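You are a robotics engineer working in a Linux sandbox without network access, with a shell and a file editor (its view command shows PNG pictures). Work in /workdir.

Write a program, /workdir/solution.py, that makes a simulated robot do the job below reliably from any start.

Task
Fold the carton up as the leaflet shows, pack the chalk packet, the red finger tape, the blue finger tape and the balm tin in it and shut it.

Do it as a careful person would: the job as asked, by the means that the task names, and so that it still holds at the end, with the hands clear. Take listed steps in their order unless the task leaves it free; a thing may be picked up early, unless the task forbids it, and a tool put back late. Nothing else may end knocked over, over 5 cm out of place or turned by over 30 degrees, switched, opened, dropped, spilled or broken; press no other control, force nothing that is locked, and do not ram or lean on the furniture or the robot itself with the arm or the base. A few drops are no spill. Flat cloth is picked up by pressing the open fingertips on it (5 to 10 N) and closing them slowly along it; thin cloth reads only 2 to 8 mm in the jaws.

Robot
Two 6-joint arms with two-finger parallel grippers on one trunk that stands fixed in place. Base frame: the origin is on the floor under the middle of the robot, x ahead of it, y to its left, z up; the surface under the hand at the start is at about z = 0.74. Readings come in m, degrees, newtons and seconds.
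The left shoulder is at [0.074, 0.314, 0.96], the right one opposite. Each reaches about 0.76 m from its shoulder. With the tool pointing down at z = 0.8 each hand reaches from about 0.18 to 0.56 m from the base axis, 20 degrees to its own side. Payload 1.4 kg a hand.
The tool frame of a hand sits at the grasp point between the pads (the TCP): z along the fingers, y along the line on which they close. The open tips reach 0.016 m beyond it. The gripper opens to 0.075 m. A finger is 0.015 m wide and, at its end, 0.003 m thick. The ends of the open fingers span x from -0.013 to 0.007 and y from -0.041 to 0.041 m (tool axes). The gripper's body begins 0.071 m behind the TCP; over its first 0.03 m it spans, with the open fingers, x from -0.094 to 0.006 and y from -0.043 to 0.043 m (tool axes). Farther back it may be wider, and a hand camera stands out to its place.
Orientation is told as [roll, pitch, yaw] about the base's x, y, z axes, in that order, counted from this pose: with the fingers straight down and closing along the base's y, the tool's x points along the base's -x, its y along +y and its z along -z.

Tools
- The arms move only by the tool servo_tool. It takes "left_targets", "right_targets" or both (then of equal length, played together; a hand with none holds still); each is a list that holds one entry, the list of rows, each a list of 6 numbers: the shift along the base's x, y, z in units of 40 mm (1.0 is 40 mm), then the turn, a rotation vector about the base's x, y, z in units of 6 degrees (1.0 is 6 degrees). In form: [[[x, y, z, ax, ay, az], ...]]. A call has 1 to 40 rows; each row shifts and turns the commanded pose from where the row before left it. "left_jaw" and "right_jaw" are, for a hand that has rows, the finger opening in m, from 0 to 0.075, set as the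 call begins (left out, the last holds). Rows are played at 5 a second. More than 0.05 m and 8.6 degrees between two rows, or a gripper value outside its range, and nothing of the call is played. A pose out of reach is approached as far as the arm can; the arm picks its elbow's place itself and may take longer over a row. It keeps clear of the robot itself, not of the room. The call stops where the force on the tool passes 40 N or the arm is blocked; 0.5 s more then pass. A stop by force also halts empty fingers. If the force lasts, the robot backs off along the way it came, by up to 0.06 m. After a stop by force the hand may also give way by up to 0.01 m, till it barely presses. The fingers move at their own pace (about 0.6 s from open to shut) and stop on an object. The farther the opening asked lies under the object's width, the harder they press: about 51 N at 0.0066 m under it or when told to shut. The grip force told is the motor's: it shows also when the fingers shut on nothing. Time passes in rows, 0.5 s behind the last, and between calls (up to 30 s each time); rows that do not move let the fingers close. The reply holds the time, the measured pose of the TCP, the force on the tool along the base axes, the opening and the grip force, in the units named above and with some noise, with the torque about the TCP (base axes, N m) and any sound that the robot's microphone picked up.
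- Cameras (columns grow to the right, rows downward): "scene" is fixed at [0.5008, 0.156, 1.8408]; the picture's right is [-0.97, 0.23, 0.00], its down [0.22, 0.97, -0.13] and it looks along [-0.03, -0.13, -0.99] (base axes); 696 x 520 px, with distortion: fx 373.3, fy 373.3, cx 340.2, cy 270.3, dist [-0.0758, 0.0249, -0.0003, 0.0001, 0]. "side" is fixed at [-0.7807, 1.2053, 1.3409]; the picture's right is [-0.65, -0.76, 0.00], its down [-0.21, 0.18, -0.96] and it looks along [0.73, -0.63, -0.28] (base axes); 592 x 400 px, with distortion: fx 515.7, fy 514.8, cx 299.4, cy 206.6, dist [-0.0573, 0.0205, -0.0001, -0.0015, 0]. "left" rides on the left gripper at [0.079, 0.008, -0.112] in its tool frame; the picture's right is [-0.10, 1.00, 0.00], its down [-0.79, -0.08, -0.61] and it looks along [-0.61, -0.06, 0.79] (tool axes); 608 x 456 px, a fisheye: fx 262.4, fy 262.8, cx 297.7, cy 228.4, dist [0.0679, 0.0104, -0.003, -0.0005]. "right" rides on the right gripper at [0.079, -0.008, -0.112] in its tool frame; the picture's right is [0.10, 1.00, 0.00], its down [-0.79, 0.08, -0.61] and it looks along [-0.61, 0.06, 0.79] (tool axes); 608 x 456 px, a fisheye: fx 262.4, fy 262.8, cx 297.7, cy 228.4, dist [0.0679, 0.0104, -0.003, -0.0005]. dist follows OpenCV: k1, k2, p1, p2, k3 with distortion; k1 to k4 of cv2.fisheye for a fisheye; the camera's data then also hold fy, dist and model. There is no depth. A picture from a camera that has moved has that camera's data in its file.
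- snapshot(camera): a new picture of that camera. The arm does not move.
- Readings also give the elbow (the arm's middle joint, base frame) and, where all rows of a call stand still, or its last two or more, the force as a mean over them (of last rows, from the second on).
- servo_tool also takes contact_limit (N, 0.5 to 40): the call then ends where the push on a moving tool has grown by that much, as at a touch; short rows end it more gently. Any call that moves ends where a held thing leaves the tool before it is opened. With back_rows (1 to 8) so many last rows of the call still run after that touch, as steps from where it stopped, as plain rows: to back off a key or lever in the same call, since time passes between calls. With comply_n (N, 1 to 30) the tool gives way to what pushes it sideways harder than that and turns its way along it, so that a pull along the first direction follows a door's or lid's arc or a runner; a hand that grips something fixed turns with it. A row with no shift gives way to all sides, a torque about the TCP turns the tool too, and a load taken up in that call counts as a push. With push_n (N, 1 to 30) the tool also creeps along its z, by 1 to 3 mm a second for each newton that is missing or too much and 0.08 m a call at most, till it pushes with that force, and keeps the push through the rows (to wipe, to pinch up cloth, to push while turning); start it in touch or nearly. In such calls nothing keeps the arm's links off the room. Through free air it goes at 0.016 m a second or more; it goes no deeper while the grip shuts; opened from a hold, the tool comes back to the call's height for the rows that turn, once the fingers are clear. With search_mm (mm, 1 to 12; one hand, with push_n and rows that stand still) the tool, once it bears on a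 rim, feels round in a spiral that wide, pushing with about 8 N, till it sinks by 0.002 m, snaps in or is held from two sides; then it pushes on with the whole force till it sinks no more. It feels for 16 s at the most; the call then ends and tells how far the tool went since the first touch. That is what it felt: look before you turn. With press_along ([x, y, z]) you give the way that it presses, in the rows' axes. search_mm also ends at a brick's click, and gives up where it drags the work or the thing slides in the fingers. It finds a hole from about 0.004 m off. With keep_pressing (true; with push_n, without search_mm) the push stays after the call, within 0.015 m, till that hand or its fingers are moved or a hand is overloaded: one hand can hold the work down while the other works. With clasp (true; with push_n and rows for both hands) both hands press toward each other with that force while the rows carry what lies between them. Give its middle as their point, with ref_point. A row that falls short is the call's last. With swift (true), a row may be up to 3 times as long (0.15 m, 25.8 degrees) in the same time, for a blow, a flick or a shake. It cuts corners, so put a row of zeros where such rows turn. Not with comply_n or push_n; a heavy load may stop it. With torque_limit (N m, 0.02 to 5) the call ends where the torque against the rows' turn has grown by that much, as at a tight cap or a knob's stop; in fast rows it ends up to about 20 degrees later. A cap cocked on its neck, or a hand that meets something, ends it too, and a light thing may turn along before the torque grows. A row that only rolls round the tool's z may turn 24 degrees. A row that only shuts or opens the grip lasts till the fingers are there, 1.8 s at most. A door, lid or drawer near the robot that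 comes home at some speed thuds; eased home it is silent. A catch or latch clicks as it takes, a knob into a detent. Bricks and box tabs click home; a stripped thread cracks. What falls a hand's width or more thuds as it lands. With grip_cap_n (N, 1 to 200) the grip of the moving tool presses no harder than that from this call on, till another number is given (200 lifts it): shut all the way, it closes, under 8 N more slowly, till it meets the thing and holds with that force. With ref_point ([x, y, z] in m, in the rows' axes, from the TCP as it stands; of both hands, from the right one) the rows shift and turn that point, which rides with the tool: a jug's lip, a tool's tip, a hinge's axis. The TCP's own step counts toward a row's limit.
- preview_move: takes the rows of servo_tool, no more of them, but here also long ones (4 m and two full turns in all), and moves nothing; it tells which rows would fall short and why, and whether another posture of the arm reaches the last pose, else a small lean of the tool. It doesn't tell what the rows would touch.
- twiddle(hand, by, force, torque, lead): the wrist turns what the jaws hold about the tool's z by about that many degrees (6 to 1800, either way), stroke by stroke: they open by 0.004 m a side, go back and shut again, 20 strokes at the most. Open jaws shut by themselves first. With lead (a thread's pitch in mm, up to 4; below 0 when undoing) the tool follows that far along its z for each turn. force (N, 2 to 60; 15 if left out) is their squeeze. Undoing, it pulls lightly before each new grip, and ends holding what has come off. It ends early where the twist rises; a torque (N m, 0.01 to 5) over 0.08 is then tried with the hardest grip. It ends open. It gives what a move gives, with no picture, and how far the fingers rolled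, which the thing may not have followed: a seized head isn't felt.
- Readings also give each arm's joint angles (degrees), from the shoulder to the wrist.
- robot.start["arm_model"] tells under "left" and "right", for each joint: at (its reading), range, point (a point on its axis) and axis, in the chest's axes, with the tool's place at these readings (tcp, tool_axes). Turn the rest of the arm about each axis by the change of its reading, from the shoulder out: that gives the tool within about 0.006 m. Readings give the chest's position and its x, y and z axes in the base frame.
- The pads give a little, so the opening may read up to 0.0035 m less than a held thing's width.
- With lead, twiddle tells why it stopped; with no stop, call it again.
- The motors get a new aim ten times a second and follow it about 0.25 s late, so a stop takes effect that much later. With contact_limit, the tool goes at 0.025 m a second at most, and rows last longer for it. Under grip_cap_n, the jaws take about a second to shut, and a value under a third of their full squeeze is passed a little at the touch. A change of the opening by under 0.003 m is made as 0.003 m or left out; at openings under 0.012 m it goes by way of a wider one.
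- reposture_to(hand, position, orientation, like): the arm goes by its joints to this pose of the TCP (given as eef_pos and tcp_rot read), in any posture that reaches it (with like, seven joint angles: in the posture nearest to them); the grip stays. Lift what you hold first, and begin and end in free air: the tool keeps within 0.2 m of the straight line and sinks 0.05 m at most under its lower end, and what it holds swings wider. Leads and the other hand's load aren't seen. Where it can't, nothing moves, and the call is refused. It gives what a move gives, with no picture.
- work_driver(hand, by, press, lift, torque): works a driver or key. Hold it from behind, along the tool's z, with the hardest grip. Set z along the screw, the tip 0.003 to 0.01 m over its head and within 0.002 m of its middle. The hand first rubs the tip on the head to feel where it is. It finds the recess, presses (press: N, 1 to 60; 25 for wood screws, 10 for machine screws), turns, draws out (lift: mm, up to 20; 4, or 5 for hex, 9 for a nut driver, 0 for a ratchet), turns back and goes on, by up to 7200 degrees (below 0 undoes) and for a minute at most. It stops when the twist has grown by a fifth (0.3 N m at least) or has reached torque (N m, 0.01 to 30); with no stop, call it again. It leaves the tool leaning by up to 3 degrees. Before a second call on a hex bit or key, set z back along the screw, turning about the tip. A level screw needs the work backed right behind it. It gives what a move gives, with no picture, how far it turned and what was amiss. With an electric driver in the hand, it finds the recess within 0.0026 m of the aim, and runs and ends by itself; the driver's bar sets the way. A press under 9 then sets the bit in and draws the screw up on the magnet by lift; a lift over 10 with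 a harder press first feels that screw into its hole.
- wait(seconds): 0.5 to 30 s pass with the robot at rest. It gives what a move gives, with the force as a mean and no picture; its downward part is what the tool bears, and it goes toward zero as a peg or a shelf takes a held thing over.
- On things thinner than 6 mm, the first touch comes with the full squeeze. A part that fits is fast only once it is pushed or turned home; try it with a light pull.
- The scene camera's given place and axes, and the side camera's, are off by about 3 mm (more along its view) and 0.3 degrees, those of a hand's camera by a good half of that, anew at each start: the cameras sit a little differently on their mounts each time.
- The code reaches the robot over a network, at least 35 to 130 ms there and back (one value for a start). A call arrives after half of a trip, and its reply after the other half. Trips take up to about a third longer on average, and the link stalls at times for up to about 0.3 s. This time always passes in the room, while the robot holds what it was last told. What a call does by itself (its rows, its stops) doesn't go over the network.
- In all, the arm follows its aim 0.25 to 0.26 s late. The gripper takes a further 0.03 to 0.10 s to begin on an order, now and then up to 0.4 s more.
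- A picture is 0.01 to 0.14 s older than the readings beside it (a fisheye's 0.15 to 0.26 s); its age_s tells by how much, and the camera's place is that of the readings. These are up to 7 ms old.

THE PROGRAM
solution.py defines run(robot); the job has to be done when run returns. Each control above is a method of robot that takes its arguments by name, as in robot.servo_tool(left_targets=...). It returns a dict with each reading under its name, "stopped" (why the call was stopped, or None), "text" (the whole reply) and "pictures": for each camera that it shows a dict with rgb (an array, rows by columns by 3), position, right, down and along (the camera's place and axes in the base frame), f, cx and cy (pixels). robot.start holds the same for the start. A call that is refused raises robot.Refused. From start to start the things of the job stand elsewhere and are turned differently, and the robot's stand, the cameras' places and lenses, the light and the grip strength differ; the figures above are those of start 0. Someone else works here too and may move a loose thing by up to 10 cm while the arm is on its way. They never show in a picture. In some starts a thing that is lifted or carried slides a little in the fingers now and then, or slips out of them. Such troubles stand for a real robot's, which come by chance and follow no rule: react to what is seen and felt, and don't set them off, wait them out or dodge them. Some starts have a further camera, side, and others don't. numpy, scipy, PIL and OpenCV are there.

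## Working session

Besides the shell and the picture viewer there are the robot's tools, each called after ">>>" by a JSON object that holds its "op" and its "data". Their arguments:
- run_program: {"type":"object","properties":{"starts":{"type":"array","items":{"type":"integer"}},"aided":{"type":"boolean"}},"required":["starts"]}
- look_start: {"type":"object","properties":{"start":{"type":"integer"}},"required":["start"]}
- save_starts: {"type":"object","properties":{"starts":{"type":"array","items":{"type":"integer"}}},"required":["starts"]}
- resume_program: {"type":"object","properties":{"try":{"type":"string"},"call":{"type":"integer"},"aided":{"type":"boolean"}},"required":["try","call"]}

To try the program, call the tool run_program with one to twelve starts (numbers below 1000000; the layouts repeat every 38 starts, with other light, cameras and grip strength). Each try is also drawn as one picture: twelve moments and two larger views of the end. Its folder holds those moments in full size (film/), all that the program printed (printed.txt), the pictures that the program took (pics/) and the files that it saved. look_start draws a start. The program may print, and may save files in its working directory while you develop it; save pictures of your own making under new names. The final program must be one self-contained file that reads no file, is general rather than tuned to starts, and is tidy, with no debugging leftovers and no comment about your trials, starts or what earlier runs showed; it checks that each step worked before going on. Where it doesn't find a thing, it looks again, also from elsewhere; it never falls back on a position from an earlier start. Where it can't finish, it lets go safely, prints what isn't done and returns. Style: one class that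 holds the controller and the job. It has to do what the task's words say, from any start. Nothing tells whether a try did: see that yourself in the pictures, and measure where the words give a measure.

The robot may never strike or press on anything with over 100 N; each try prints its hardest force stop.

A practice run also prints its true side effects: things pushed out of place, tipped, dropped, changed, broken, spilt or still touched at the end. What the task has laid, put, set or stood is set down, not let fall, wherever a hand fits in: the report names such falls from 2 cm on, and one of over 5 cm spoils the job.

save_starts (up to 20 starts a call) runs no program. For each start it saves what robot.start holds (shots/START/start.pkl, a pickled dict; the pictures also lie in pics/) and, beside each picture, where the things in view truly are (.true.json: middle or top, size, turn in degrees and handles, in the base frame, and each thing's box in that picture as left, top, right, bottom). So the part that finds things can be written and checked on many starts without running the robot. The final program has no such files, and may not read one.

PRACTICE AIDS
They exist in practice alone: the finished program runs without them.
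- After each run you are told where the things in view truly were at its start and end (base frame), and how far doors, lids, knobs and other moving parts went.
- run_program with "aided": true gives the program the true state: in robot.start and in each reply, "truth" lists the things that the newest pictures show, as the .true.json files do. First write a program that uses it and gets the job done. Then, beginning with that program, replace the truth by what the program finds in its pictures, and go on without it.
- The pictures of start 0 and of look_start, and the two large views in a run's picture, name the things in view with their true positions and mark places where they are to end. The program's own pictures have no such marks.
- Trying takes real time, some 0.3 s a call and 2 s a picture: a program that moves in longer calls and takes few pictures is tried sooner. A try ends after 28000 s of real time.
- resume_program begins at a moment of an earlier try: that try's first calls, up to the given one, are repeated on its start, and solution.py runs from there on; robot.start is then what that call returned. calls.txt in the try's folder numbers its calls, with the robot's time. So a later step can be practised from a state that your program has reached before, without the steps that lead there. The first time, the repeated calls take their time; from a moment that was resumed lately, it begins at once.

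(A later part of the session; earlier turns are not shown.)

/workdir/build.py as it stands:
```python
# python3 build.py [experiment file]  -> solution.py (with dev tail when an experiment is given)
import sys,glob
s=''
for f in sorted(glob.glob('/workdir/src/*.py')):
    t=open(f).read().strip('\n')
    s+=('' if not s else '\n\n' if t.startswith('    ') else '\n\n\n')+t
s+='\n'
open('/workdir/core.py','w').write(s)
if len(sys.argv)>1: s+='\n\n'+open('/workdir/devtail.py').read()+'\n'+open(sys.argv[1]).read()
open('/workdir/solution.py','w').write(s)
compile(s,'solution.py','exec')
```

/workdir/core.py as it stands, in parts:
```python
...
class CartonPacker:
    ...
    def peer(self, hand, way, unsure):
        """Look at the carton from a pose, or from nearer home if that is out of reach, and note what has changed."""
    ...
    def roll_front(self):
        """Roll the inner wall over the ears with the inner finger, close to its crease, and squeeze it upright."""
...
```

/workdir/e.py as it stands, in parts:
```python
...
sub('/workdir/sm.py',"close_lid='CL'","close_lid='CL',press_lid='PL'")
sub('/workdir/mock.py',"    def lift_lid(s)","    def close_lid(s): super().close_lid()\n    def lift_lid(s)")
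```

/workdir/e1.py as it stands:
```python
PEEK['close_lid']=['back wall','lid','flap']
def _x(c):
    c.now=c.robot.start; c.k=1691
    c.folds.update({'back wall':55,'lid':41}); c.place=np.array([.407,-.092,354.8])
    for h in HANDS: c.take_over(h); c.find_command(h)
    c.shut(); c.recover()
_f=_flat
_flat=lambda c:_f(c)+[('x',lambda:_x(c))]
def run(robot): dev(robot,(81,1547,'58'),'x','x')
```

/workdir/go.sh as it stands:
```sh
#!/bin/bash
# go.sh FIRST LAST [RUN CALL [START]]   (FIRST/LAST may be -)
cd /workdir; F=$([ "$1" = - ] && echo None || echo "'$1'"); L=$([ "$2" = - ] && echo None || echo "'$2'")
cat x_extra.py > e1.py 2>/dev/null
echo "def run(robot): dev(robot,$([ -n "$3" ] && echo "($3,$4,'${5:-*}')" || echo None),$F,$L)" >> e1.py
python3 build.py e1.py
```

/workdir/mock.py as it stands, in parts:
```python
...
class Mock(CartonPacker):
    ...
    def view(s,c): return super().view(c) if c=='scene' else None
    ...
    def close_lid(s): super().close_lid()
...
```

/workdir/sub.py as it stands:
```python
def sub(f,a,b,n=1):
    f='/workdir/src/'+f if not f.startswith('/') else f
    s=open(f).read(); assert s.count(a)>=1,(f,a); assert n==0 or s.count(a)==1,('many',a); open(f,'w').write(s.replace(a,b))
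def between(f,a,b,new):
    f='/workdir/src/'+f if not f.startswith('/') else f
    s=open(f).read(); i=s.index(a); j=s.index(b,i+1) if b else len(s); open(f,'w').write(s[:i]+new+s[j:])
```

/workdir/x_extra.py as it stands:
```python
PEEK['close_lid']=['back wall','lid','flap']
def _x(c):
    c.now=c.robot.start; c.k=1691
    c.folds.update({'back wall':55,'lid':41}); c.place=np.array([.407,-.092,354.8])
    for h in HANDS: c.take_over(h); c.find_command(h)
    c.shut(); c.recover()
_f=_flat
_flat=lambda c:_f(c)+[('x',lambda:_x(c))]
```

```bash
cd /workdir; > x_extra.py; python3 build.py; cat mk.sh; cat mock.py; time ./mk.sh 0 4 9 19 2>&1 | tail -20
```

```text
export OMP_NUM_THREADS=1 OPENBLAS_NUM_THREADS=1; python3 mock.py $@ | grep -v "^Trying" | sed -E 's/make_room://g; s/the //g; s/FAULT //g; s/\((cha|red|blu|bal) (5|8|17|20|26|35|44)\) ?//g; s/ [0-9]+s / /' | grep -vE "^[0-9]+: $" | cut -c1-${W:-230}
# kinematic mock: no physics, truth for vision; reports Faults and hull conflicts
import sys,json,pickle,traceback
from off import *
import os; SEED=int(os.environ.get('SEED',0))
class Ref(Exception): pass
class Mock(CartonPacker):
    def __init__(s,n):
        class R: start=pickle.load(open(f'/workdir/shots/{n}/start.pkl','rb')); Refused=Ref
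        s.w={h:JAW for h in HANDS}; s.n=n; s.out=[]; s.rowsn=0; s.stage=''; s.carrying=None; s.seenw=set(); s.ready=False
        super().__init__(R); s.ready=True; s.rng=np.random.default_rng(n+SEED)
        for a in s.arms.values(): a.error=s.rng.normal(size=len(ARM_ERROR))*ARM_ERROR*.8
        d=json.load(open(f'/workdir/shots/{n}/pics/000_scene.true.json')); T=d if isinstance(d,list) else d['things']
        for c in 'side','left','right':
            try: d=json.load(open(f'/workdir/shots/{n}/pics/000_{c}.true.json')); T+=d if isinstance(d,list) else d['things']
            except FileNotFoundError: pass
        s.true={}
        for t in T:
            if 'centre' not in t or 'yaw' not in t: continue
            k=t['name']; k=('red ' if t['centre'][1]>0 else 'blue ')+k if k=='finger tape' else k
            s.true.setdefault(k,np.r_[t['centre'][:2],t['yaw']])
    def joints(s,h): return s.arms[h].goal if s.ready else super().joints(h)
    def load(s,h): return np.zeros(6)
    def width(s,h): return s.w[h]
    def call(s,control,**a):
        if control=='snapshot': return s.robot.start
        return dict(text='',stopped=None)
    def view(s,c): return super().view(c) if c=='scene' else None
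    def note(s,v,u): pass
    def bring(s,goal):
        if goal is not s.bench and goal is not s.far_bench: s.out.append(f'[{s.stage[-5:]} {goal[0]:.3f}]')
        super().bring(goal); s.place=goal+s.rng.uniform(-1,1,3)*[.006,.012,2.5]
    def warn(s,*a):
        k=(s.stage,a[0])
        if k not in s.seenw: s.seenw.add(k); s.out.append(f'{s.stage}:'+' '.join(str(x) for x in a))
    def send(s,commands,extras):
        for h,cs in commands.items():
            s.arms[h].command=cs[-1]; s.rowsn+=len(cs)/len(commands)+3/len(commands)
            if h+'_jaw' in extras: s.w[h]=max(extras[h+'_jaw'],.048 if s.carrying else 0)
    def play(s,plans,*a,**k):
        for h,plan in plans.items():
            for r in plan:
                tcp,turn=s.true_pose(h,r[:6]); H=hull(Way(tcp,turn,spot=np.zeros(3))); H[[0,5]]=tcp+(np.array([[0,1,0],[0,-1,0]])*(s.w[h]/2+.003)+TIP)@turn.T
                if H[:,1].min()<s.wall: s.warn('wall',round(H[:,1].min()-s.wall,3))
                if not s.clear_of_room(Way(tcp,turn,spot=np.zeros(3))): s.warn('room',h[0],tcp.round(2))
                if H[:,2].min()<TABLE-.002: s.warn('table',round(H[:,2].min()-TABLE,3))
                if (tcp+GRIPPER_CORNERS@turn.T)[:,0].min()<CHEST_FRONT-.005: s.warn('chest',h[0],tcp.round(2))
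                if r[2]<np.radians(22): s.warn('stretch',h[0],tcp.round(2))
                for name,p in s.items.items():
                    if name!=s.carrying and name not in s.packed and any(np.linalg.norm(q[:2]-p[:2])<ITEMS[name].radius+.004 and q[2]<TABLE+.028 for q in H): s.warn('hit '+name[:4],h[0])
        super().play(plans,*a,**k)
    packed=()
    def survey(s):
        super().survey(); s.edge=.16 if s.n in(4,9,25) else s.edge; s.ground=(TABLE_GRID[...,0]>s.edge)&(TABLE_GRID[...,0]<s.edge+.55)&(TABLE_GRID[...,1]>s.wall); s.place=s.true['carton'].copy(); s.items={k:s.true[k].copy() for k in ITEMS if k in s.true}
        if s.n==4: s.leaflet=TABLE_GRID[(TABLE_GRID[...,0]>.54)&(TABLE_GRID[...,0]<.75)&(abs(TABLE_GRID[...,1])<.22)]
        for k in ITEMS: s.items.setdefault(k,np.array([.33,.45,0]))
    def find_item(s,v,name,c,span,cell):
        if v is not None: return super().find_item(v,name,c,span,cell)
        return (1,s.items[name]) if np.linalg.norm(s.items[name][:2]-c[:2])<span else (0,None)
    def calibrate(s,hand,spread):
        for k in range(12): s.move({hand:s.viewpoint(hand,spread,k<5)},step=.025,degrees=7)
        return True
    def recover(s):
        x=sys.exc_info()[1]
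        if x and not(isinstance(x,OutOfReach) and traceback.extract_tb(x.__traceback__)[0].name=='act_or_slide'): s.warn('FAULT',x,[f.name for f in traceback.extract_tb(x.__traceback__)][2:5]); s.carrying=None
        super().recover()
    def carry(s,name,take,put):
        s.carrying=name; s.out.append(f"({name[:3]} {np.degrees(np.arccos(-take.turn[2,2])):.0f})"); super().carry(name,take,put); s.carrying=None
        if np.linalg.norm(put.at[:2]-s.place[:2])<.07: s.packed=(*s.packed,name)
    def draw_near(s,name): s.carrying=name; s.out.append('(draw)'); super().draw_near(name); s.carrying=None
    def which(s,c):
        return min(('right side','left side','inner wall','right wing','left wing','flap'),key=lambda p:abs((c.at-s.at(0,0))@(about(UP,s.place[2])@PANELS[p].outward)-PANELS[p].crease)+(('wing' in p)!=((c.at-s.at(0,0))@s.lidward>.15) and p!='flap'))
    def start_fold(s,h,c,*a): super().start_fold(h,c,*a); s.folds[s.which(c)]=22
    def swing(s,h,c,*a,**k): super().swing(h,c,*a,**k); p=s.which(c); s.folds[p]=56 if p=='flap' else 92
    def fold_ear(s,hand,sign): s.ear=f"{SIDE_NAMES[sign]} {'back' if hand==s.back else 'front'} ear"; super().fold_ear(hand,sign)
    def right_side(s,sign): s.folds[f'{SIDE_NAMES[sign]} side']=82; super().right_side(sign)
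    def start_ear(s,*a): super().start_ear(*a); s.folds[s.ear]=45
    def squeeze_ear(s,*a): super().squeeze_ear(*a); s.folds[s.ear]=88
    def lift_front(s): super().lift_front(); s.folds['front wall']=45
    def press_wall_top(s): super().press_wall_top(); s.clicks+=2
    def close_lid(s): super().close_lid()
    def lift_lid(s): super().lift_lid(); s.folds['back wall']=18
    def work(s):
        for name,step in s.steps():
            s.stage=step.__name__
            try: step()
            except Fault as f: s.out.append(f'GAVE UP {f}'); break
def one(n):
    c=Mock(n)
    try: c.work()
    except Exception as x: c.out.append(repr(x)+str([(f.name,f.lineno) for f in traceback.extract_tb(x.__traceback__)][-3:]))
    return f'{n}: {c.rowsn/5:.0f}s '+' '.join(c.out)
if __name__=='__main__':
    from multiprocessing import Pool
    with Pool() as p:
        for r in p.imap(one,[int(a) for a in sys.argv[1:]] or range(38)): print(r[:420],flush=True)
0: fold_front:inner wall does not go over ears ['act', 'roll_front'] GAVE UP inner wall's tabs do not click in
4: fold_front:inner wall does not go over ears ['act', 'roll_front'] GAVE UP inner wall's tabs do not click in
9: fold_front:inner wall does not go over ears ['act', 'roll_front'] GAVE UP inner wall's tabs do not click in
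19: fold_front:inner wall does not go over ears ['act', 'roll_front'] GAVE UP inner wall's tabs do not click in
real	0m19.510s
user	0m35.211s
sys	0m0.177s
```

```bash
cd /workdir && python3 - <<'E'
from sub import *
sub('/workdir/mock.py',"    def press_wall_top(s)","""    def roll_front(s):
        s.place_of=lambda *a:np.zeros(3)
        try: super().roll_front()
        finally: del s.place_of
    def press_wall_top(s)""")
sub('/workdir/mock.py',"    def close_lid(s): super().close_lid()\n","")
sub('/workdir/mock.py',"        return dict(text='',stopped=None)","        return dict(text='',stopped=None)\n    def peer(s,*a):\n        super().peer(*a); return s.view('scene') if s.stage=='shut' else None")
E
time ./mk.sh 2>&1 | tail -40; ./go.sh - -
```

```text
5: get_bearings:chest l [0.24 0.45 0.98] (blu 51) 
8: [sides 0.421] 
17: get_bearings:chest l [0.27 0.02 0.96] 
19: (draw) (draw) (bal 48) 
20: get_bearings:chest l [0.22 0.48 1.  ] 
25: [_ears 0.380] 
31: (blu 48) 
32: (cha 48) 
real	3m11.738s
user	6m11.188s
sys	0m0.829s
```

>>> {"op": "run_program", "data": {"starts": [47,49,57,60,194,50,53,64,74,63], "aided": true}}

```text
start 47: the program ran to its end; ended at 1737 s after 1808 calls; force stops 1, the hardest at 40 N; side effects: none; picture: runs/092_start47/film.png
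truly, at the start (base frame, m): carton middle [0.292, 0.021, 0.741], turned 159.0 degrees; chalk packet middle [0.518, 0.278, 0.752], turned -20.0 degrees; carton inside top [0.291, 0.02, 0.743], turned 159.0 degrees; finger tape middle [0.468, 0.434, 0.75], turned -53.0 degrees; finger tape middle [0.299, -0.354, 0.75], turned -75.0 degrees; balm tin middle [0.603, -0.273, 0.75], turned -57.0 degrees; carton front wall middle [0.331, 0.12, 0.741], turned to -0.0 degrees (shut 90.0, open 0.0); carton wall top middle [0.341, 0.146, 0.741], turned to -0.0 degrees (shut 90.0, open 0.0); carton inner wall middle [0.351, 0.172, 0.741], turned to -0.0 degrees (shut 90.0, open 0.0); carton right front ear middle [0.219, 0.165, 0.741], turned to -0.0 degrees (shut 90.0, open 0.0); carton right side middle [0.179, 0.065, 0.741], turned to 0.0 degrees (shut 90.0, open 0.0); carton left front ear middle [0.444, 0.077, 0.741], turned to -0.0 degrees (shut 90.0, open 0.0); carton left side middle [0.405, -0.023, 0.741], turned to 0.0 degrees (shut 90.0, open 0.0); carton left back ear middle [0.366, -0.121, 0.741], turned to 0.0 degrees (shut 90.0, open 0.0); carton left lid wing middle [0.318, -0.215, 0.741], turned to 0.0 degrees (shut 90.0, open 0.0); carton back wall middle [0.253, -0.078, 0.741], turned to -0.0 degrees (shut 90.0, open 0.0)
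truly, at the end (base frame, m): carton middle [0.412, 0.074, 0.741], turned 178.0 degrees; chalk packet middle [0.37, 0.046, 0.755], turned -2.0 degrees; carton inside top [0.412, 0.072, 0.743], turned 178.0 degrees; finger tape middle [0.453, 0.042, 0.753], turned -163.0 degrees; finger tape middle [0.372, 0.117, 0.753], turned 30.0 degrees; balm tin middle [0.454, 0.109, 0.753], turned 29.0 degrees; carton right front ear middle [0.347, 0.154, 0.766], turned to 89.6 degrees (shut 90.0, open 0.0); carton wall top middle [0.415, 0.152, 0.79], turned to 90.7 degrees (shut 90.0, open 0.0); carton front wall middle [0.415, 0.156, 0.766], turned to 89.4 degrees (shut 90.0, open 0.0); carton inner wall middle [0.414, 0.148, 0.766], turned to 88.5 degrees (shut 90.0, open 0.0); carton lid flap middle [0.414, 0.144, 0.764], turned to 85.0 degrees (shut 90.0, open 0.0); carton right side middle [0.316, 0.077, 0.766], turned to 90.0 degrees (shut 90.0, open 0.0); carton left front ear middle [0.482, 0.15, 0.766], turned to 89.6 degrees (shut 90.0, open 0.0); carton right lid wing middle [0.32, 0.072, 0.769], turned to 90.1 degrees (shut 90.0, open 0.0); carton lid middle [0.412, 0.067, 0.787], turned to 94.7 degrees (shut 90.0, open 0.0); wrist wrap pack middle [0.62, 0.35, 0.79], turned -90.0 degrees
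truly, parts that move: carton front wall turns from 90 (shut) to 0 (open) degrees: -0 at the start, -0.2 to 91.5 on the way, 89.4 at the end; carton wall top turns from 90 (shut) to 0 (open) degrees: -0 at the start, -0 to 97.1 on the way, 90.7 at the end; carton inner wall turns from 90 (shut) to 0 (open) degrees: -0 at the start, -0.1 to 99.9 on the way, 88.5 at the end; carton right front ear turns from 90 (shut) to 0 (open) degrees: -0 at the start, -71.6 to 165 on the way, 89.6 at the end; carton right side turns from 90 (shut) to 0 (open) degrees: 0 at the start, 0 to 158.6 on the way, 90 at the end; carton left front ear turns from 90 (shut) to 0 (open) degrees: -0 at the start, -38.6 to 167.8 on the way, 89.6 at the end; carton left side turns from 90 (shut) to 0 (open) degrees: 0 at the start, 0 to 149.1 on the way, 89.8 at the end; carton left back ear turns from 90 (shut) to 0 (open) degrees: 0 at the start, -34.4 to 167 on the way, 89.4 at the end
Trying again: stopped in row 1 (left hand): the force on the tool passed its limit at 40 N (the readings are from after the stop); the commanded pose is now the measured one

start 49: the program ran to its end; ended at 770 s after 695 calls; force stops 0; side effects: kit box on the floor; picture: runs/092_start49/film.png
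truly, at the start (base frame, m): carton middle [0.5, -0.014, 0.741], turned 149.0 degrees; chalk packet middle [0.646, 0.348, 0.752], turned -145.0 degrees; carton inside top [0.499, -0.016, 0.743], turned 149.0 degrees; finger tape middle [0.487, 0.309, 0.75], turned 170.0 degrees; finger tape middle [0.694, -0.409, 0.75], turned -179.0 degrees; balm tin middle [0.639, -0.333, 0.75], turned 137.0 degrees; carton right front ear middle [0.451, 0.14, 0.741], turned to -0.0 degrees (shut 90.0, open 0.0); carton right side middle [0.396, 0.048, 0.741], turned to 0.0 degrees (shut 90.0, open 0.0); carton right lid wing middle [0.298, -0.139, 0.741], turned to 0.0 degrees (shut 90.0, open 0.0); carton right back ear middle [0.342, -0.043, 0.741], turned to 0.0 degrees (shut 90.0, open 0.0); carton front wall middle [0.555, 0.077, 0.741], turned to -0.0 degrees (shut 90.0, open 0.0); carton lid middle [0.395, -0.193, 0.741], turned to 0.0 degrees (shut 90.0, open 0.0); carton wall top middle [0.569, 0.101, 0.741], turned to -0.0 degrees (shut 90.0, open 0.0); carton inner wall middle [0.583, 0.125, 0.741], turned to -0.0 degrees (shut 90.0, open 0.0); carton lid flap middle [0.345, -0.276, 0.741], turned to 0.0 degrees (shut 90.0, open 0.0); carton back wall middle [0.446, -0.106, 0.741], turned to -0.0 degrees (shut 90.0, open 0.0)
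truly, at the end (base frame, m): carton middle [0.48, 0.13, 0.002], turned -147.0 degrees; chalk packet middle [0.646, 0.348, 0.752], turned -145.0 degrees; carton inside top [0.481, 0.128, 0.003], turned -147.0 degrees; finger tape middle [0.487, 0.309, 0.75], turned 170.0 degrees; finger tape middle [0.694, -0.409, 0.75], turned -179.0 degrees; balm tin middle [0.639, -0.333, 0.75], turned 137.0 degrees
truly, parts that move: carton right front ear turns from 90 (shut) to 0 (open) degrees: -0 at the start, -0 to 0.9 on the way, 0.5 at the end; carton right side turns from 90 (shut) to 0 (open) degrees: 0 at the start, -2.5 to 0 on the way, -1.2 at the end; carton right lid wing turns from 90 (shut) to 0 (open) degrees: 0 at the start, 0 to 0 on the way, -0 at the end; carton right back ear turns from 90 (shut) to 0 (open) degrees: 0 at the start, 0 to 0 on the way, 0 at the end; carton front wall turns from 90 (shut) to 0 (open) degrees: -0 at the start, -0 to 0.1 on the way, -0 at the end; carton lid turns from 90 (shut) to 0 (open) degrees: 0 at the start, 0 to 0 on the way, 0 at the end; carton wall top turns from 90 (shut) to 0 (open) degrees: -0 at the start, -0 to -0 on the way, -0 at the end; carton inner wall turns from 90 (shut) to 0 (open) degrees: -0 at the start, -0 to -0 on the way, -0 at the end
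Trying again: the carton is not to be seen
Trying again: the carton is not to be seen
Trying again: the carton is not to be seen
Trying again: the carton is not to be seen
Trying again: the carton is not to be seen
Trying again: the carton is not to be seen
Trying again: the carton is not to be seen
Trying again: the carton is not to be seen
Trying again: the carton is not to be seen
Trying again: the carton is not to be seen
Trying again: the carton is not to be seen
Trying again: the carton is not to be seen
Gave up, as the right side does not stay up. Not done: folding the sides up; folding the ears in; folding the front wall up and rolling it in; creasing the lid's wings and flap; folding the back wall up; packing; shutting the lid

start 57: the program ran to its end; ended at 1316 s after 1257 calls; force stops 0; side effects: none; picture: runs/092_start57/film.png
truly, at the start (base frame, m): carton middle [0.522, 0.134, 0.741], turned 148.0 degrees; chalk packet middle [0.736, 0.405, 0.752], turned -78.0 degrees; carton inside top [0.521, 0.133, 0.743], turned 148.0 degrees; finger tape middle [0.445, 0.372, 0.75], turned -85.0 degrees; finger tape middle [0.502, -0.229, 0.75], turned -83.0 degrees; balm tin middle [0.742, -0.264, 0.75], turned 109.0 degrees; carton right lid wing middle [0.316, 0.016, 0.741], turned to 0.0 degrees (shut 90.0, open 0.0); carton right side middle [0.42, 0.199, 0.741], turned to 0.0 degrees (shut 90.0, open 0.0); carton right back ear middle [0.363, 0.109, 0.741], turned to 0.0 degrees (shut 90.0, open 0.0); carton lid flap middle [0.36, -0.123, 0.741], turned to 0.0 degrees (shut 90.0, open 0.0); carton lid middle [0.411, -0.041, 0.741], turned to -0.0 degrees (shut 90.0, open 0.0); carton right front ear middle [0.477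, 0.29, 0.741], turned to -0.0 degrees (shut 90.0, open 0.0); carton back wall middle [0.465, 0.044, 0.741], turned to -0.0 degrees (shut 90.0, open 0.0); carton front wall middle [0.579, 0.224, 0.741], turned to -0.0 degrees (shut 90.0, open 0.0); carton left lid wing middle [0.504, -0.103, 0.741], turned to 0.0 degrees (shut 90.0, open 0.0); carton wall top middle [0.594, 0.248, 0.741], turned to -0.0 degrees (shut 90.0, open 0.0)
truly, at the end (base frame, m): carton middle [0.41, 0.02, 0.742], turned -177.0 degrees; chalk packet middle [0.736, 0.405, 0.752], turned -78.0 degrees; carton inside top [0.41, 0.018, 0.743], turned -177.0 degrees; finger tape middle [0.445, 0.445, 0.75], turned -74.0 degrees; finger tape middle [0.505, -0.351, 0.75], turned -99.0 degrees; balm tin middle [0.742, -0.264, 0.75], turned 109.0 degrees; carton right lid wing middle [0.311, -0.197, 0.742], turned to 0.0 degrees (shut 90.0, open 0.0); carton lid flap middle [0.427, -0.283, 0.742], turned to 0.0 degrees (shut 90.0, open 0.0); carton lid middle [0.422, -0.187, 0.741], turned to 0.0 degrees (shut 90.0, open 0.0); carton right front ear middle [0.338, 0.094, 0.766], turned to 89.6 degrees (shut 90.0, open 0.0); carton wall top middle [0.405, 0.098, 0.791], turned to 80.3 degrees (shut 90.0, open 0.0); carton front wall middle [0.405, 0.102, 0.766], turned to 89.5 degrees (shut 90.0, open 0.0); carton inner wall middle [0.405, 0.095, 0.768], turned to 98.8 degrees (shut 90.0, open 0.0); carton right back ear middle [0.345, -0.065, 0.766], turned to 84.1 degrees (shut 90.0, open 0.0); carton left front ear middle [0.473, 0.102, 0.767], turned to 89.6 degrees (shut 90.0, open 0.0); carton back wall middle [0.416, -0.086, 0.741], turned to -0.0 degrees (shut 90.0, open 0.0)
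truly, parts that move: carton right lid wing turns from 90 (shut) to 0 (open) degrees: 0 at the start, 0 to 0 on the way, 0 at the end; carton right side turns from 90 (shut) to 0 (open) degrees: 0 at the start, 0 to 158.4 on the way, 90 at the end; carton right back ear turns from 90 (shut) to 0 (open) degrees: 0 at the start, -70.8 to 163.8 on the way, 84.1 at the end; carton lid flap turns from 90 (shut) to 0 (open) degrees: 0 at the start, 0 to 0 on the way, 0 at the end; carton lid turns from 90 (shut) to 0 (open) degrees: -0 at the start, -0 to 0.1 on the way, 0 at the end; carton right front ear turns from 90 (shut) to 0 (open) degrees: -0 at the start, -70.9 to 166 on the way, 89.6 at the end; carton back wall turns from 90 (shut) to 0 (open) degrees: -0 at the start, -0 to 3.3 on the way, -0 at the end; carton front wall turns from 90 (shut) to 0 (open) degrees: -0 at the start, -0.1 to 91 on the way, 89.5 at the end
Gave up, as the inner wall's tabs do not click in. Not done: folding the front wall up and rolling it in; creasing the lid's wings and flap; folding the back wall up; packing; shutting the lid

start 60: the program ran to its end; ended at 2346 s after 2193 calls; force stops 2, the hardest at 40 N; side effects: kit balm was dropped, not set down; balm tin was let fall 13 cm into its place; picture: runs/092_start60/film.png
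truly, at the start (base frame, m): carton middle [0.446, -0.018, 0.741], turned 168.0 degrees; chalk packet middle [0.374, 0.365, 0.752], turned 114.0 degrees; carton inside top [0.446, -0.02, 0.743], turned 168.0 degrees; finger tape middle [0.585, 0.295, 0.75], turned -139.0 degrees; finger tape middle [0.6, -0.279, 0.75], turned 64.0 degrees; balm tin middle [0.668, -0.381, 0.75], turned -23.0 degrees; carton right back ear middle [0.305, -0.095, 0.741], turned to 0.0 degrees (shut 90.0, open 0.0); carton right lid wing middle [0.293, -0.199, 0.741], turned to 0.0 degrees (shut 90.0, open 0.0); carton back wall middle [0.423, -0.122, 0.741], turned to -0.0 degrees (shut 90.0, open 0.0); carton lid middle [0.401, -0.22, 0.741], turned to 0.0 degrees (shut 90.0, open 0.0); carton right side middle [0.328, 0.008, 0.741], turned to 0.0 degrees (shut 90.0, open 0.0); carton right front ear middle [0.351, 0.113, 0.741], turned to -0.0 degrees (shut 90.0, open 0.0); carton lid flap middle [0.381, -0.315, 0.741], turned to 0.0 degrees (shut 90.0, open 0.0); carton left back ear middle [0.541, -0.147, 0.741], turned to 0.0 degrees (shut 90.0, open 0.0); carton left lid wing middle [0.509, -0.247, 0.741], turned to 0.0 degrees (shut 90.0, open 0.0); carton front wall middle [0.469, 0.086, 0.741], turned to -0.0 degrees (shut 90.0, open 0.0)
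truly, at the end (base frame, m): carton middle [0.436, 0.078, 0.741], turned -179.0 degrees; chalk packet middle [0.398, 0.049, 0.755], turned -180.0 degrees; carton inside top [0.436, 0.076, 0.743], turned -179.0 degrees; finger tape middle [0.482, 0.047, 0.753], turned -167.0 degrees; finger tape middle [0.4, 0.122, 0.753], turned 152.0 degrees; balm tin middle [0.459, 0.117, 0.753], turned 76.0 degrees; carton right front ear middle [0.367, 0.156, 0.766], turned to 89.6 degrees (shut 90.0, open 0.0); carton wall top middle [0.435, 0.156, 0.79], turned to 93.7 degrees (shut 90.0, open 0.0); carton front wall middle [0.435, 0.16, 0.766], turned to 89.4 degrees (shut 90.0, open 0.0); carton inner wall middle [0.435, 0.153, 0.766], turned to 85.4 degrees (shut 90.0, open 0.0); carton lid flap middle [0.435, 0.148, 0.764], turned to 84.8 degrees (shut 90.0, open 0.0); carton right side middle [0.339, 0.077, 0.766], turned to 89.7 degrees (shut 90.0, open 0.0); carton right lid wing middle [0.344, 0.072, 0.768], turned to 89.9 degrees (shut 90.0, open 0.0); carton left front ear middle [0.502, 0.157, 0.766], turned to 89.6 degrees (shut 90.0, open 0.0); carton lid middle [0.436, 0.071, 0.787], turned to 94.9 degrees (shut 90.0, open 0.0); carton right back ear middle [0.368, -0.001, 0.766], turned to 89.4 degrees (shut 90.0, open 0.0)
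truly, parts that move: carton right back ear turns from 90 (shut) to 0 (open) degrees: 0 at the start, -69.8 to 162.8 on the way, 89.4 at the end; carton right lid wing turns from 90 (shut) to 0 (open) degrees: 0 at the start, 0 to 172 on the way, 89.9 at the end; carton back wall turns from 90 (shut) to 0 (open) degrees: -0 at the start, -0.1 to 90.5 on the way, 87.6 at the end; carton lid turns from 90 (shut) to 0 (open) degrees: 0 at the start, -1.4 to 94.9 on the way, 94.9 at the end; carton right side turns from 90 (shut) to 0 (open) degrees: 0 at the start, 0 to 158.1 on the way, 89.7 at the end; carton right front ear turns from 90 (shut) to 0 (open) degrees: -0 at the start, -69.8 to 166.9 on the way, 89.6 at the end; carton lid flap turns from 90 (shut) to 0 (open) degrees: 0 at the start, 0 to 110.8 on the way, 84.8 at the end; carton left back ear turns from 90 (shut) to 0 (open) degrees: 0 at the start, -36 to 164.8 on the way, 89.4 at the end
Trying again: stopped in row 9 (right hand): the arm was blocked; the commanded pose is now the measured one
Trying again: stopped in row 14 (right hand): the arm was blocked; the commanded pose is now the measured one
The right hand could not draw back: stopped in row 6 (right hand): the force on the tool passed its limit at 40 N (the readings are from after the stop); the commanded pose is now the measured one
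Trying again: stopped in row 8 (right hand): the arm was blocked; the commanded pose is now the measured one
Trying again: stopped in row 8 (right hand): the arm was blocked; the commanded pose is now the measured one
Trying again: stopped in row 2 (right hand): the arm was blocked (hand on something outside); the commanded pose is now the measured one
Trying again: stopped in row 9 (right hand): the arm was blocked (hand on something outside); the commanded pose is now the measured one
Trying again: stopped in row 9 (right hand): the arm was blocked (hand on something outside); the commanded pose is now the measured one
Trying again: stopped in row 1 (right hand): the arm was blocked (hand on something outside); the commanded pose is now the measured one
Trying again: stopped in row 8 (right hand): the arm was blocked; the commanded pose is now the measured one
Trying again: stopped in row 5 (right hand): the arm was blocked; the commanded pose is now the measured one
The right hand could not draw back: stopped in row 7 (right hand): the arm was blocked; the commanded pose is now the measured one
Trying again: stopped in row 8 (right hand): the arm was blocked; the commanded pose is now the measured one
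Trying again: stopped in row 12 (right hand): the arm was blocked; the commanded pose is now the measured one
The right hand could not draw back: stopped in row 7 (right hand): the arm was blocked; the commanded pose is now the measured one
Trying again: stopped in row 10 (right hand): the force on the tool passed its limit at 40 N (the readings are from after the stop); the commanded pose is now the measured one
Trying again: stopped in row 5 (right hand): the arm was blocked; the commanded pose is now the measured one
Trying again: stopped in row 5 (right hand): the arm was blocked; the commanded pose is now the measured one
The right hand could not draw back: stopped in row 5 (right hand): the arm was blocked; the commanded pose is now the measured one

start 194: the program ran to its end; ended at 1246 s after 1116 calls; force stops 0; side effects: none; picture: runs/092_start194/film.png
truly, at the start (base frame, m): carton middle [0.32, 0.058, 0.741], turned -21.0 degrees; chalk packet middle [0.251, 0.404, 0.752], turned 102.0 degrees; carton inside top [0.321, 0.059, 0.743], turned -21.0 degrees; finger tape middle [0.37, 0.428, 0.75], turned -145.0 degrees; finger tape middle [0.35, -0.219, 0.75], turned 111.0 degrees; balm tin middle [0.452, -0.323, 0.75], turned 29.0 degrees; carton left lid wing middle [0.294, 0.294, 0.741], turned to 0.0 degrees (shut 90.0, open 0.0); carton lid middle [0.396, 0.251, 0.741], turned to 0.0 degrees (shut 90.0, open 0.0); carton left back ear middle [0.246, 0.2, 0.741], turned to 0.0 degrees (shut 90.0, open 0.0); carton back wall middle [0.359, 0.156, 0.741], turned to -0.0 degrees (shut 90.0, open 0.0); carton front wall middle [0.282, -0.041, 0.741], turned to -0.0 degrees (shut 90.0, open 0.0); carton wall top middle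 [0.271, -0.067, 0.741], turned to -0.0 degrees (shut 90.0, open 0.0); carton inner wall middle [0.261, -0.093, 0.741], turned to 0.0 degrees (shut 90.0, open 0.0); carton lid flap middle [0.431, 0.34, 0.741], turned to 0.0 degrees (shut 90.0, open 0.0); carton left front ear middle [0.168, 0.002, 0.741], turned to -0.0 degrees (shut 90.0, open 0.0); carton left side middle [0.207, 0.102, 0.741], turned to 0.0 degrees (shut 90.0, open 0.0)
truly, at the end (base frame, m): carton middle [0.399, -0.056, 0.742], turned 0.0 degrees; chalk packet middle [0.341, 0.521, 0.752], turned -141.0 degrees; carton inside top [0.399, -0.054, 0.743], turned 0.0 degrees; finger tape middle [0.37, 0.428, 0.75], turned -145.0 degrees; finger tape middle [0.343, -0.314, 0.75], turned 91.0 degrees; balm tin middle [0.452, -0.323, 0.75], turned 29.0 degrees; carton inner wall middle [0.398, -0.184, 0.805], turned to 17.8 degrees (shut 90.0, open 0.0); carton lid flap middle [0.4, 0.248, 0.742], turned to 0.0 degrees (shut 90.0, open 0.0); carton wall top middle [0.398, -0.174, 0.779], turned to 7.3 degrees (shut 90.0, open 0.0); carton left lid wing middle [0.289, 0.155, 0.742], turned to 0.1 degrees (shut 90.0, open 0.0); carton left front ear middle [0.332, -0.134, 0.765], turned to 90.0 degrees (shut 90.0, open 0.0); carton front wall middle [0.398, -0.155, 0.759], turned to 45.7 degrees (shut 90.0, open 0.0); carton lid middle [0.4, 0.151, 0.742], turned to -0.0 degrees (shut 90.0, open 0.0); carton right front ear middle [0.466, -0.134, 0.766], turned to 90.4 degrees (shut 90.0, open 0.0); carton left side middle [0.303, -0.056, 0.766], turned to 91.9 degrees (shut 90.0, open 0.0); carton right lid wing middle [0.511, 0.154, 0.742], turned to 0.1 degrees (shut 90.0, open 0.0)
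truly, parts that move: carton left lid wing turns from 90 (shut) to 0 (open) degrees: 0 at the start, 0 to 0.1 on the way, 0.1 at the end; carton lid turns from 90 (shut) to 0 (open) degrees: 0 at the start, 0 to 0.2 on the way, -0 at the end; carton left back ear turns from 90 (shut) to 0 (open) degrees: 0 at the start, -69.3 to 163 on the way, 84.7 at the end; carton back wall turns from 90 (shut) to 0 (open) degrees: -0 at the start, -0 to 3.3 on the way, 0 at the end; carton front wall turns from 90 (shut) to 0 (open) degrees: -0 at the start, -2.3 to 90.6 on the way, 45.7 at the end; carton wall top turns from 90 (shut) to 0 (open) degrees: -0 at the start, -0 to 19.7 on the way, 7.3 at the end; carton inner wall turns from 90 (shut) to 0 (open) degrees: 0 at the start, -0.3 to 41.7 on the way, 17.8 at the end; carton lid flap turns from 90 (shut) to 0 (open) degrees: 0 at the start, 0 to 0.1 on the way, 0 at the end
Gave up, as the inner wall's tabs do not click in. Not done: folding the front wall up and rolling it in; creasing the lid's wings and flap; folding the back wall up; packing; shutting the lid

start 50: the program ran to its end; ended at 771 s after 716 calls; force stops 0; side effects: none; picture: runs/092_start50/film.png
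truly, at the start (base frame, m): carton middle [0.467, -0.074, 0.741], turned -180.0 degrees; chalk packet middle [0.639, 0.327, 0.752], turned 112.0 degrees; carton inside top [0.467, -0.076, 0.743], turned -180.0 degrees; finger tape middle [0.451, 0.277, 0.75], turned -55.0 degrees; finger tape middle [0.547, -0.457, 0.75], turned -54.0 degrees; balm tin middle [0.687, -0.338, 0.75], turned -24.0 degrees; carton right front ear middle [0.346, 0.033, 0.741], turned to -0.0 degrees (shut 90.0, open 0.0); carton inner wall middle [0.467, 0.087, 0.741], turned to -0.0 degrees (shut 90.0, open 0.0); carton wall top middle [0.467, 0.06, 0.741], turned to -0.0 degrees (shut 90.0, open 0.0); carton front wall middle [0.467, 0.032, 0.741], turned to -0.0 degrees (shut 90.0, open 0.0); carton right side middle [0.346, -0.074, 0.741], turned to 0.0 degrees (shut 90.0, open 0.0); carton right lid wing middle [0.356, -0.285, 0.741], turned to 0.0 degrees (shut 90.0, open 0.0); carton left front ear middle [0.588, 0.033, 0.741], turned to -0.0 degrees (shut 90.0, open 0.0); carton right back ear middle [0.346, -0.18, 0.741], turned to 0.0 degrees (shut 90.0, open 0.0); carton lid flap middle [0.467, -0.378, 0.741], turned to 0.0 degrees (shut 90.0, open 0.0); carton back wall middle [0.467, -0.18, 0.741], turned to -0.0 degrees (shut 90.0, open 0.0)
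truly, at the end (base frame, m): carton middle [0.413, 0.052, 0.742], turned -179.0 degrees; chalk packet middle [0.639, 0.327, 0.752], turned 112.0 degrees; carton inside top [0.413, 0.05, 0.743], turned -179.0 degrees; finger tape middle [0.382, 0.311, 0.75], turned -49.0 degrees; finger tape middle [0.547, -0.457, 0.75], turned -54.0 degrees; balm tin middle [0.687, -0.338, 0.75], turned -24.0 degrees; carton lid flap middle [0.42, -0.252, 0.742], turned to 0.1 degrees (shut 90.0, open 0.0); carton inner wall middle [0.409, 0.213, 0.742], turned to -0.0 degrees (shut 90.0, open 0.0); carton right front ear middle [0.29, 0.157, 0.742], turned to 0.0 degrees (shut 90.0, open 0.0); carton right lid wing middle [0.307, -0.161, 0.742], turned to 0.1 degrees (shut 90.0, open 0.0); carton wall top middle [0.41, 0.186, 0.742], turned to -0.0 degrees (shut 90.0, open 0.0); carton front wall middle [0.411, 0.158, 0.742], turned to 0.0 degrees (shut 90.0, open 0.0); carton lid middle [0.418, -0.155, 0.741], turned to 0.0 degrees (shut 90.0, open 0.0); carton left front ear middle [0.518, 0.16, 0.766], turned to -20.3 degrees (shut 90.0, open 0.0); carton right side middle [0.292, 0.049, 0.742], turned to 0.0 degrees (shut 90.0, open 0.0); carton right back ear middle [0.295, -0.057, 0.742], turned to 0.0 degrees (shut 90.0, open 0.0)
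truly, parts that move: carton right front ear turns from 90 (shut) to 0 (open) degrees: -0 at the start, -0 to -0 on the way, 0 at the end; carton inner wall turns from 90 (shut) to 0 (open) degrees: -0 at the start, -0 to -0 on the way, -0 at the end; carton wall top turns from 90 (shut) to 0 (open) degrees: -0 at the start, -0 to -0 on the way, -0 at the end; carton front wall turns from 90 (shut) to 0 (open) degrees: -0 at the start, -0 to 0.1 on the way, 0 at the end; carton right side turns from 90 (shut) to 0 (open) degrees: 0 at the start, 0 to 0 on the way, 0 at the end; carton right lid wing turns from 90 (shut) to 0 (open) degrees: 0 at the start, 0 to 0.1 on the way, 0.1 at the end; carton left front ear turns from 90 (shut) to 0 (open) degrees: -0 at the start, -39.6 to -0 on the way, -20.3 at the end; carton right back ear turns from 90 (shut) to 0 (open) degrees: 0 at the start, 0 to 0 on the way, 0 at the end
Trying again: stopped in row 8 (left hand): the arm was blocked (hand on something outside); the commanded pose is now the measured one
Trying again: stopped in row 8 (left hand): the arm was blocked (hand on something outside); the commanded pose is now the measured one
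Trying again: stopped in row 8 (left hand): the arm was blocked (hand on something outside); the commanded pose is now the measured one
Trying again: stopped in row 8 (left hand): the arm was blocked (hand on something outside); the commanded pose is now the measured one
Trying again: stopped in row 8 (left hand): the arm was blocked (hand on something outside); the commanded pose is now the measured one
Trying again: stopped in row 8 (left hand): the arm was blocked (hand on something outside); the commanded pose is now the measured one
Trying again: stopped in row 8 (left hand): the arm was blocked (hand on something outside); the commanded pose is now the measured one
Trying again: stopped in row 8 (left hand): the arm was blocked (hand on something outside); the commanded pose is now the measured one
Trying again: stopped in row 8 (left hand): the arm was blocked (hand on something outside); the commanded pose is now the measured one
Trying again: stopped in row 8 (left hand): the arm was blocked (hand on something outside); the commanded pose is now the measured one
Trying again: stopped in row 8 (left hand): the arm was blocked (hand on something outside); the commanded pose is now the measured one
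Trying again: stopped in row 8 (left hand): the arm was blocked (hand on something outside); the commanded pose is now the measured one
Gave up, as the right side does not stay up. Not done: folding the sides up; folding the ears in; folding the front wall up and rolling it in; creasing the lid's wings and flap; folding the back wall up; packing; shutting the lid

start 53: the program ran to its end; ended at 1821 s after 1799 calls; force stops 0; side effects: none; picture: runs/092_start53/film.png
truly, at the start (base frame, m): carton middle [0.488, 0.031, 0.741], turned 152.0 degrees; chalk packet middle [0.666, 0.238, 0.752], turned 46.0 degrees; carton inside top [0.488, 0.029, 0.743], turned 152.0 degrees; finger tape middle [0.462, 0.283, 0.75], turned 14.0 degrees; finger tape middle [0.633, -0.508, 0.75], turned -113.0 degrees; balm tin middle [0.499, -0.414, 0.75], turned -107.0 degrees; carton lid middle [0.39, -0.151, 0.741], turned to 0.0 degrees (shut 90.0, open 0.0); carton right side middle [0.382, 0.089, 0.741], turned to 0.0 degrees (shut 90.0, open 0.0); carton lid flap middle [0.344, -0.236, 0.741], turned to 0.0 degrees (shut 90.0, open 0.0); carton right lid wing middle [0.291, -0.101, 0.741], turned to 0.0 degrees (shut 90.0, open 0.0); carton right back ear middle [0.332, -0.004, 0.741], turned to 0.0 degrees (shut 90.0, open 0.0); carton back wall middle [0.438, -0.062, 0.741], turned to -0.0 degrees (shut 90.0, open 0.0); carton left lid wing middle [0.486, -0.207, 0.741], turned to 0.0 degrees (shut 90.0, open 0.0); carton right front ear middle [0.433, 0.183, 0.741], turned to -0.0 degrees (shut 90.0, open 0.0); carton left back ear middle [0.544, -0.12, 0.741], turned to 0.0 degrees (shut 90.0, open 0.0); carton front wall middle [0.539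, 0.124, 0.741], turned to -0.0 degrees (shut 90.0, open 0.0)
truly, at the end (base frame, m): carton middle [0.416, 0.07, 0.741], turned 178.0 degrees; chalk packet middle [0.37, 0.044, 0.755], turned -2.0 degrees; carton inside top [0.416, 0.068, 0.743], turned 178.0 degrees; finger tape middle [0.46, 0.041, 0.753], turned -76.0 degrees; finger tape middle [0.381, 0.107, 0.753], turned -5.0 degrees; balm tin middle [0.461, 0.099, 0.753], turned -6.0 degrees; carton right front ear middle [0.351, 0.15, 0.766], turned to 89.6 degrees (shut 90.0, open 0.0); carton wall top middle [0.418, 0.149, 0.791], turned to 90.4 degrees (shut 90.0, open 0.0); carton front wall middle [0.418, 0.152, 0.766], turned to 89.4 degrees (shut 90.0, open 0.0); carton inner wall middle [0.418, 0.145, 0.766], turned to 88.8 degrees (shut 90.0, open 0.0); carton lid flap middle [0.417, 0.14, 0.765], turned to 85.3 degrees (shut 90.0, open 0.0); carton right side middle [0.319, 0.073, 0.766], turned to 90.0 degrees (shut 90.0, open 0.0); carton right lid wing middle [0.324, 0.068, 0.769], turned to 90.3 degrees (shut 90.0, open 0.0); carton left front ear middle [0.485, 0.147, 0.766], turned to 89.6 degrees (shut 90.0, open 0.0); carton lid middle [0.415, 0.063, 0.788], turned to 94.4 degrees (shut 90.0, open 0.0); carton right back ear middle [0.344, -0.006, 0.766], turned to 89.4 degrees (shut 90.0, open 0.0)
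truly, parts that move: carton lid turns from 90 (shut) to 0 (open) degrees: 0 at the start, -5.1 to 94.9 on the way, 94.4 at the end; carton right side turns from 90 (shut) to 0 (open) degrees: 0 at the start, 0 to 159.1 on the way, 90 at the end; carton lid flap turns from 90 (shut) to 0 (open) degrees: 0 at the start, 0 to 115.1 on the way, 85.3 at the end; carton right lid wing turns from 90 (shut) to 0 (open) degrees: 0 at the start, 0 to 172 on the way, 90.3 at the end; carton right back ear turns from 90 (shut) to 0 (open) degrees: 0 at the start, -73.1 to 164.8 on the way, 89.4 at the end; carton back wall turns from 90 (shut) to 0 (open) degrees: -0 at the start, -0.1 to 90.5 on the way, 87.6 at the end; carton left lid wing turns from 90 (shut) to 0 (open) degrees: 0 at the start, 0 to 172 on the way, 99 at the end; carton right front ear turns from 90 (shut) to 0 (open) degrees: -0 at the start, -73.1 to 165.4 on the way, 89.6 at the end

start 64: the program ran to its end; ended at 369 s after 426 calls; force stops 0; side effects: none; picture: runs/092_start64/film.png
truly, at the start (base frame, m): carton middle [0.419, 0.134, 0.741], turned 143.0 degrees; chalk packet middle [0.633, 0.394, 0.752], turned 77.0 degrees; carton inside top [0.418, 0.133, 0.743], turned 143.0 degrees; finger tape middle [0.504, 0.462, 0.75], turned -114.0 degrees; finger tape middle [0.564, -0.311, 0.75], turned -119.0 degrees; balm tin middle [0.593, -0.087, 0.75], turned -99.0 degrees; carton right side middle [0.323, 0.207, 0.741], turned to 0.0 degrees (shut 90.0, open 0.0); carton right back ear middle [0.259, 0.123, 0.741], turned to 0.0 degrees (shut 90.0, open 0.0); carton right front ear middle [0.388, 0.293, 0.741], turned to -0.0 degrees (shut 90.0, open 0.0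); carton back wall middle [0.355, 0.049, 0.741], turned to -0.0 degrees (shut 90.0, open 0.0); carton right lid wing middle [0.204, 0.033, 0.741], turned to 0.0 degrees (shut 90.0, open 0.0); carton front wall middle [0.483, 0.219, 0.741], turned to -0.0 degrees (shut 90.0, open 0.0); carton lid middle [0.294, -0.031, 0.741], turned to -0.0 degrees (shut 90.0, open 0.0); carton wall top middle [0.5, 0.241, 0.741], turned to -0.0 degrees (shut 90.0, open 0.0); carton inner wall middle [0.517, 0.263, 0.741], turned to -0.0 degrees (shut 90.0, open 0.0); carton lid flap middle [0.236, -0.108, 0.741], turned to 0.0 degrees (shut 90.0, open 0.0)
truly, at the end (base frame, m): carton middle [0.419, 0.135, 0.741], turned 143.0 degrees; chalk packet middle [0.633, 0.394, 0.752], turned 77.0 degrees; carton inside top [0.418, 0.133, 0.743], turned 143.0 degrees; finger tape middle [0.504, 0.462, 0.75], turned -114.0 degrees; finger tape middle [0.57, -0.382, 0.75], turned -126.0 degrees; balm tin middle [0.417, -0.128, 0.75], turned -34.0 degrees; carton right front ear middle [0.388, 0.294, 0.741], turned to 0.0 degrees (shut 90.0, open 0.0); carton right side middle [0.323, 0.208, 0.741], turned to 0.0 degrees (shut 90.0, open 0.0); carton right back ear middle [0.259, 0.124, 0.741], turned to 0.0 degrees (shut 90.0, open 0.0); carton front wall middle [0.483, 0.219, 0.741], turned to 0.0 degrees (shut 90.0, open 0.0); carton wall top middle [0.5, 0.242, 0.741], turned to 0.0 degrees (shut 90.0, open 0.0); carton inner wall middle [0.517, 0.263, 0.741], turned to 0.0 degrees (shut 90.0, open 0.0); carton lid flap middle [0.235, -0.107, 0.741], turned to 0.0 degrees (shut 90.0, open 0.0); carton left lid wing middle [0.38, -0.1, 0.741], turned to 0.0 degrees (shut 90.0, open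 0.0); carton back wall middle [0.355, 0.05, 0.741], turned to -0.0 degrees (shut 90.0, open 0.0); carton right lid wing middle [0.203, 0.034, 0.741], turned to 0.0 degrees (shut 90.0, open 0.0)
truly, parts that move: carton right side turns from 90 (shut) to 0 (open) degrees: 0 at the start, 0 to 0 on the way, 0 at the end; carton right back ear turns from 90 (shut) to 0 (open) degrees: 0 at the start, 0 to 0 on the way, 0 at the end; carton right front ear turns from 90 (shut) to 0 (open) degrees: -0 at the start, -0 to -0 on the way, 0 at the end; carton back wall turns from 90 (shut) to 0 (open) degrees: -0 at the start, -0 to -0 on the way, -0 at the end; carton right lid wing turns from 90 (shut) to 0 (open) degrees: 0 at the start, 0 to 0 on the way, 0 at the end; carton front wall turns from 90 (shut) to 0 (open) degrees: -0 at the start, -0 to -0 on the way, 0 at the end; carton lid turns from 90 (shut) to 0 (open) degrees: -0 at the start, -0 to -0 on the way, -0 at the end; carton wall top turns from 90 (shut) to 0 (open) degrees: -0 at the start, -0 to -0 on the way, 0 at the end
Trying again: the balm tin is nowhere to be seen

start 74: the program ran to its end; ended at 1882 s after 1839 calls; force stops 0; side effects: none; picture: runs/092_start74/film.png
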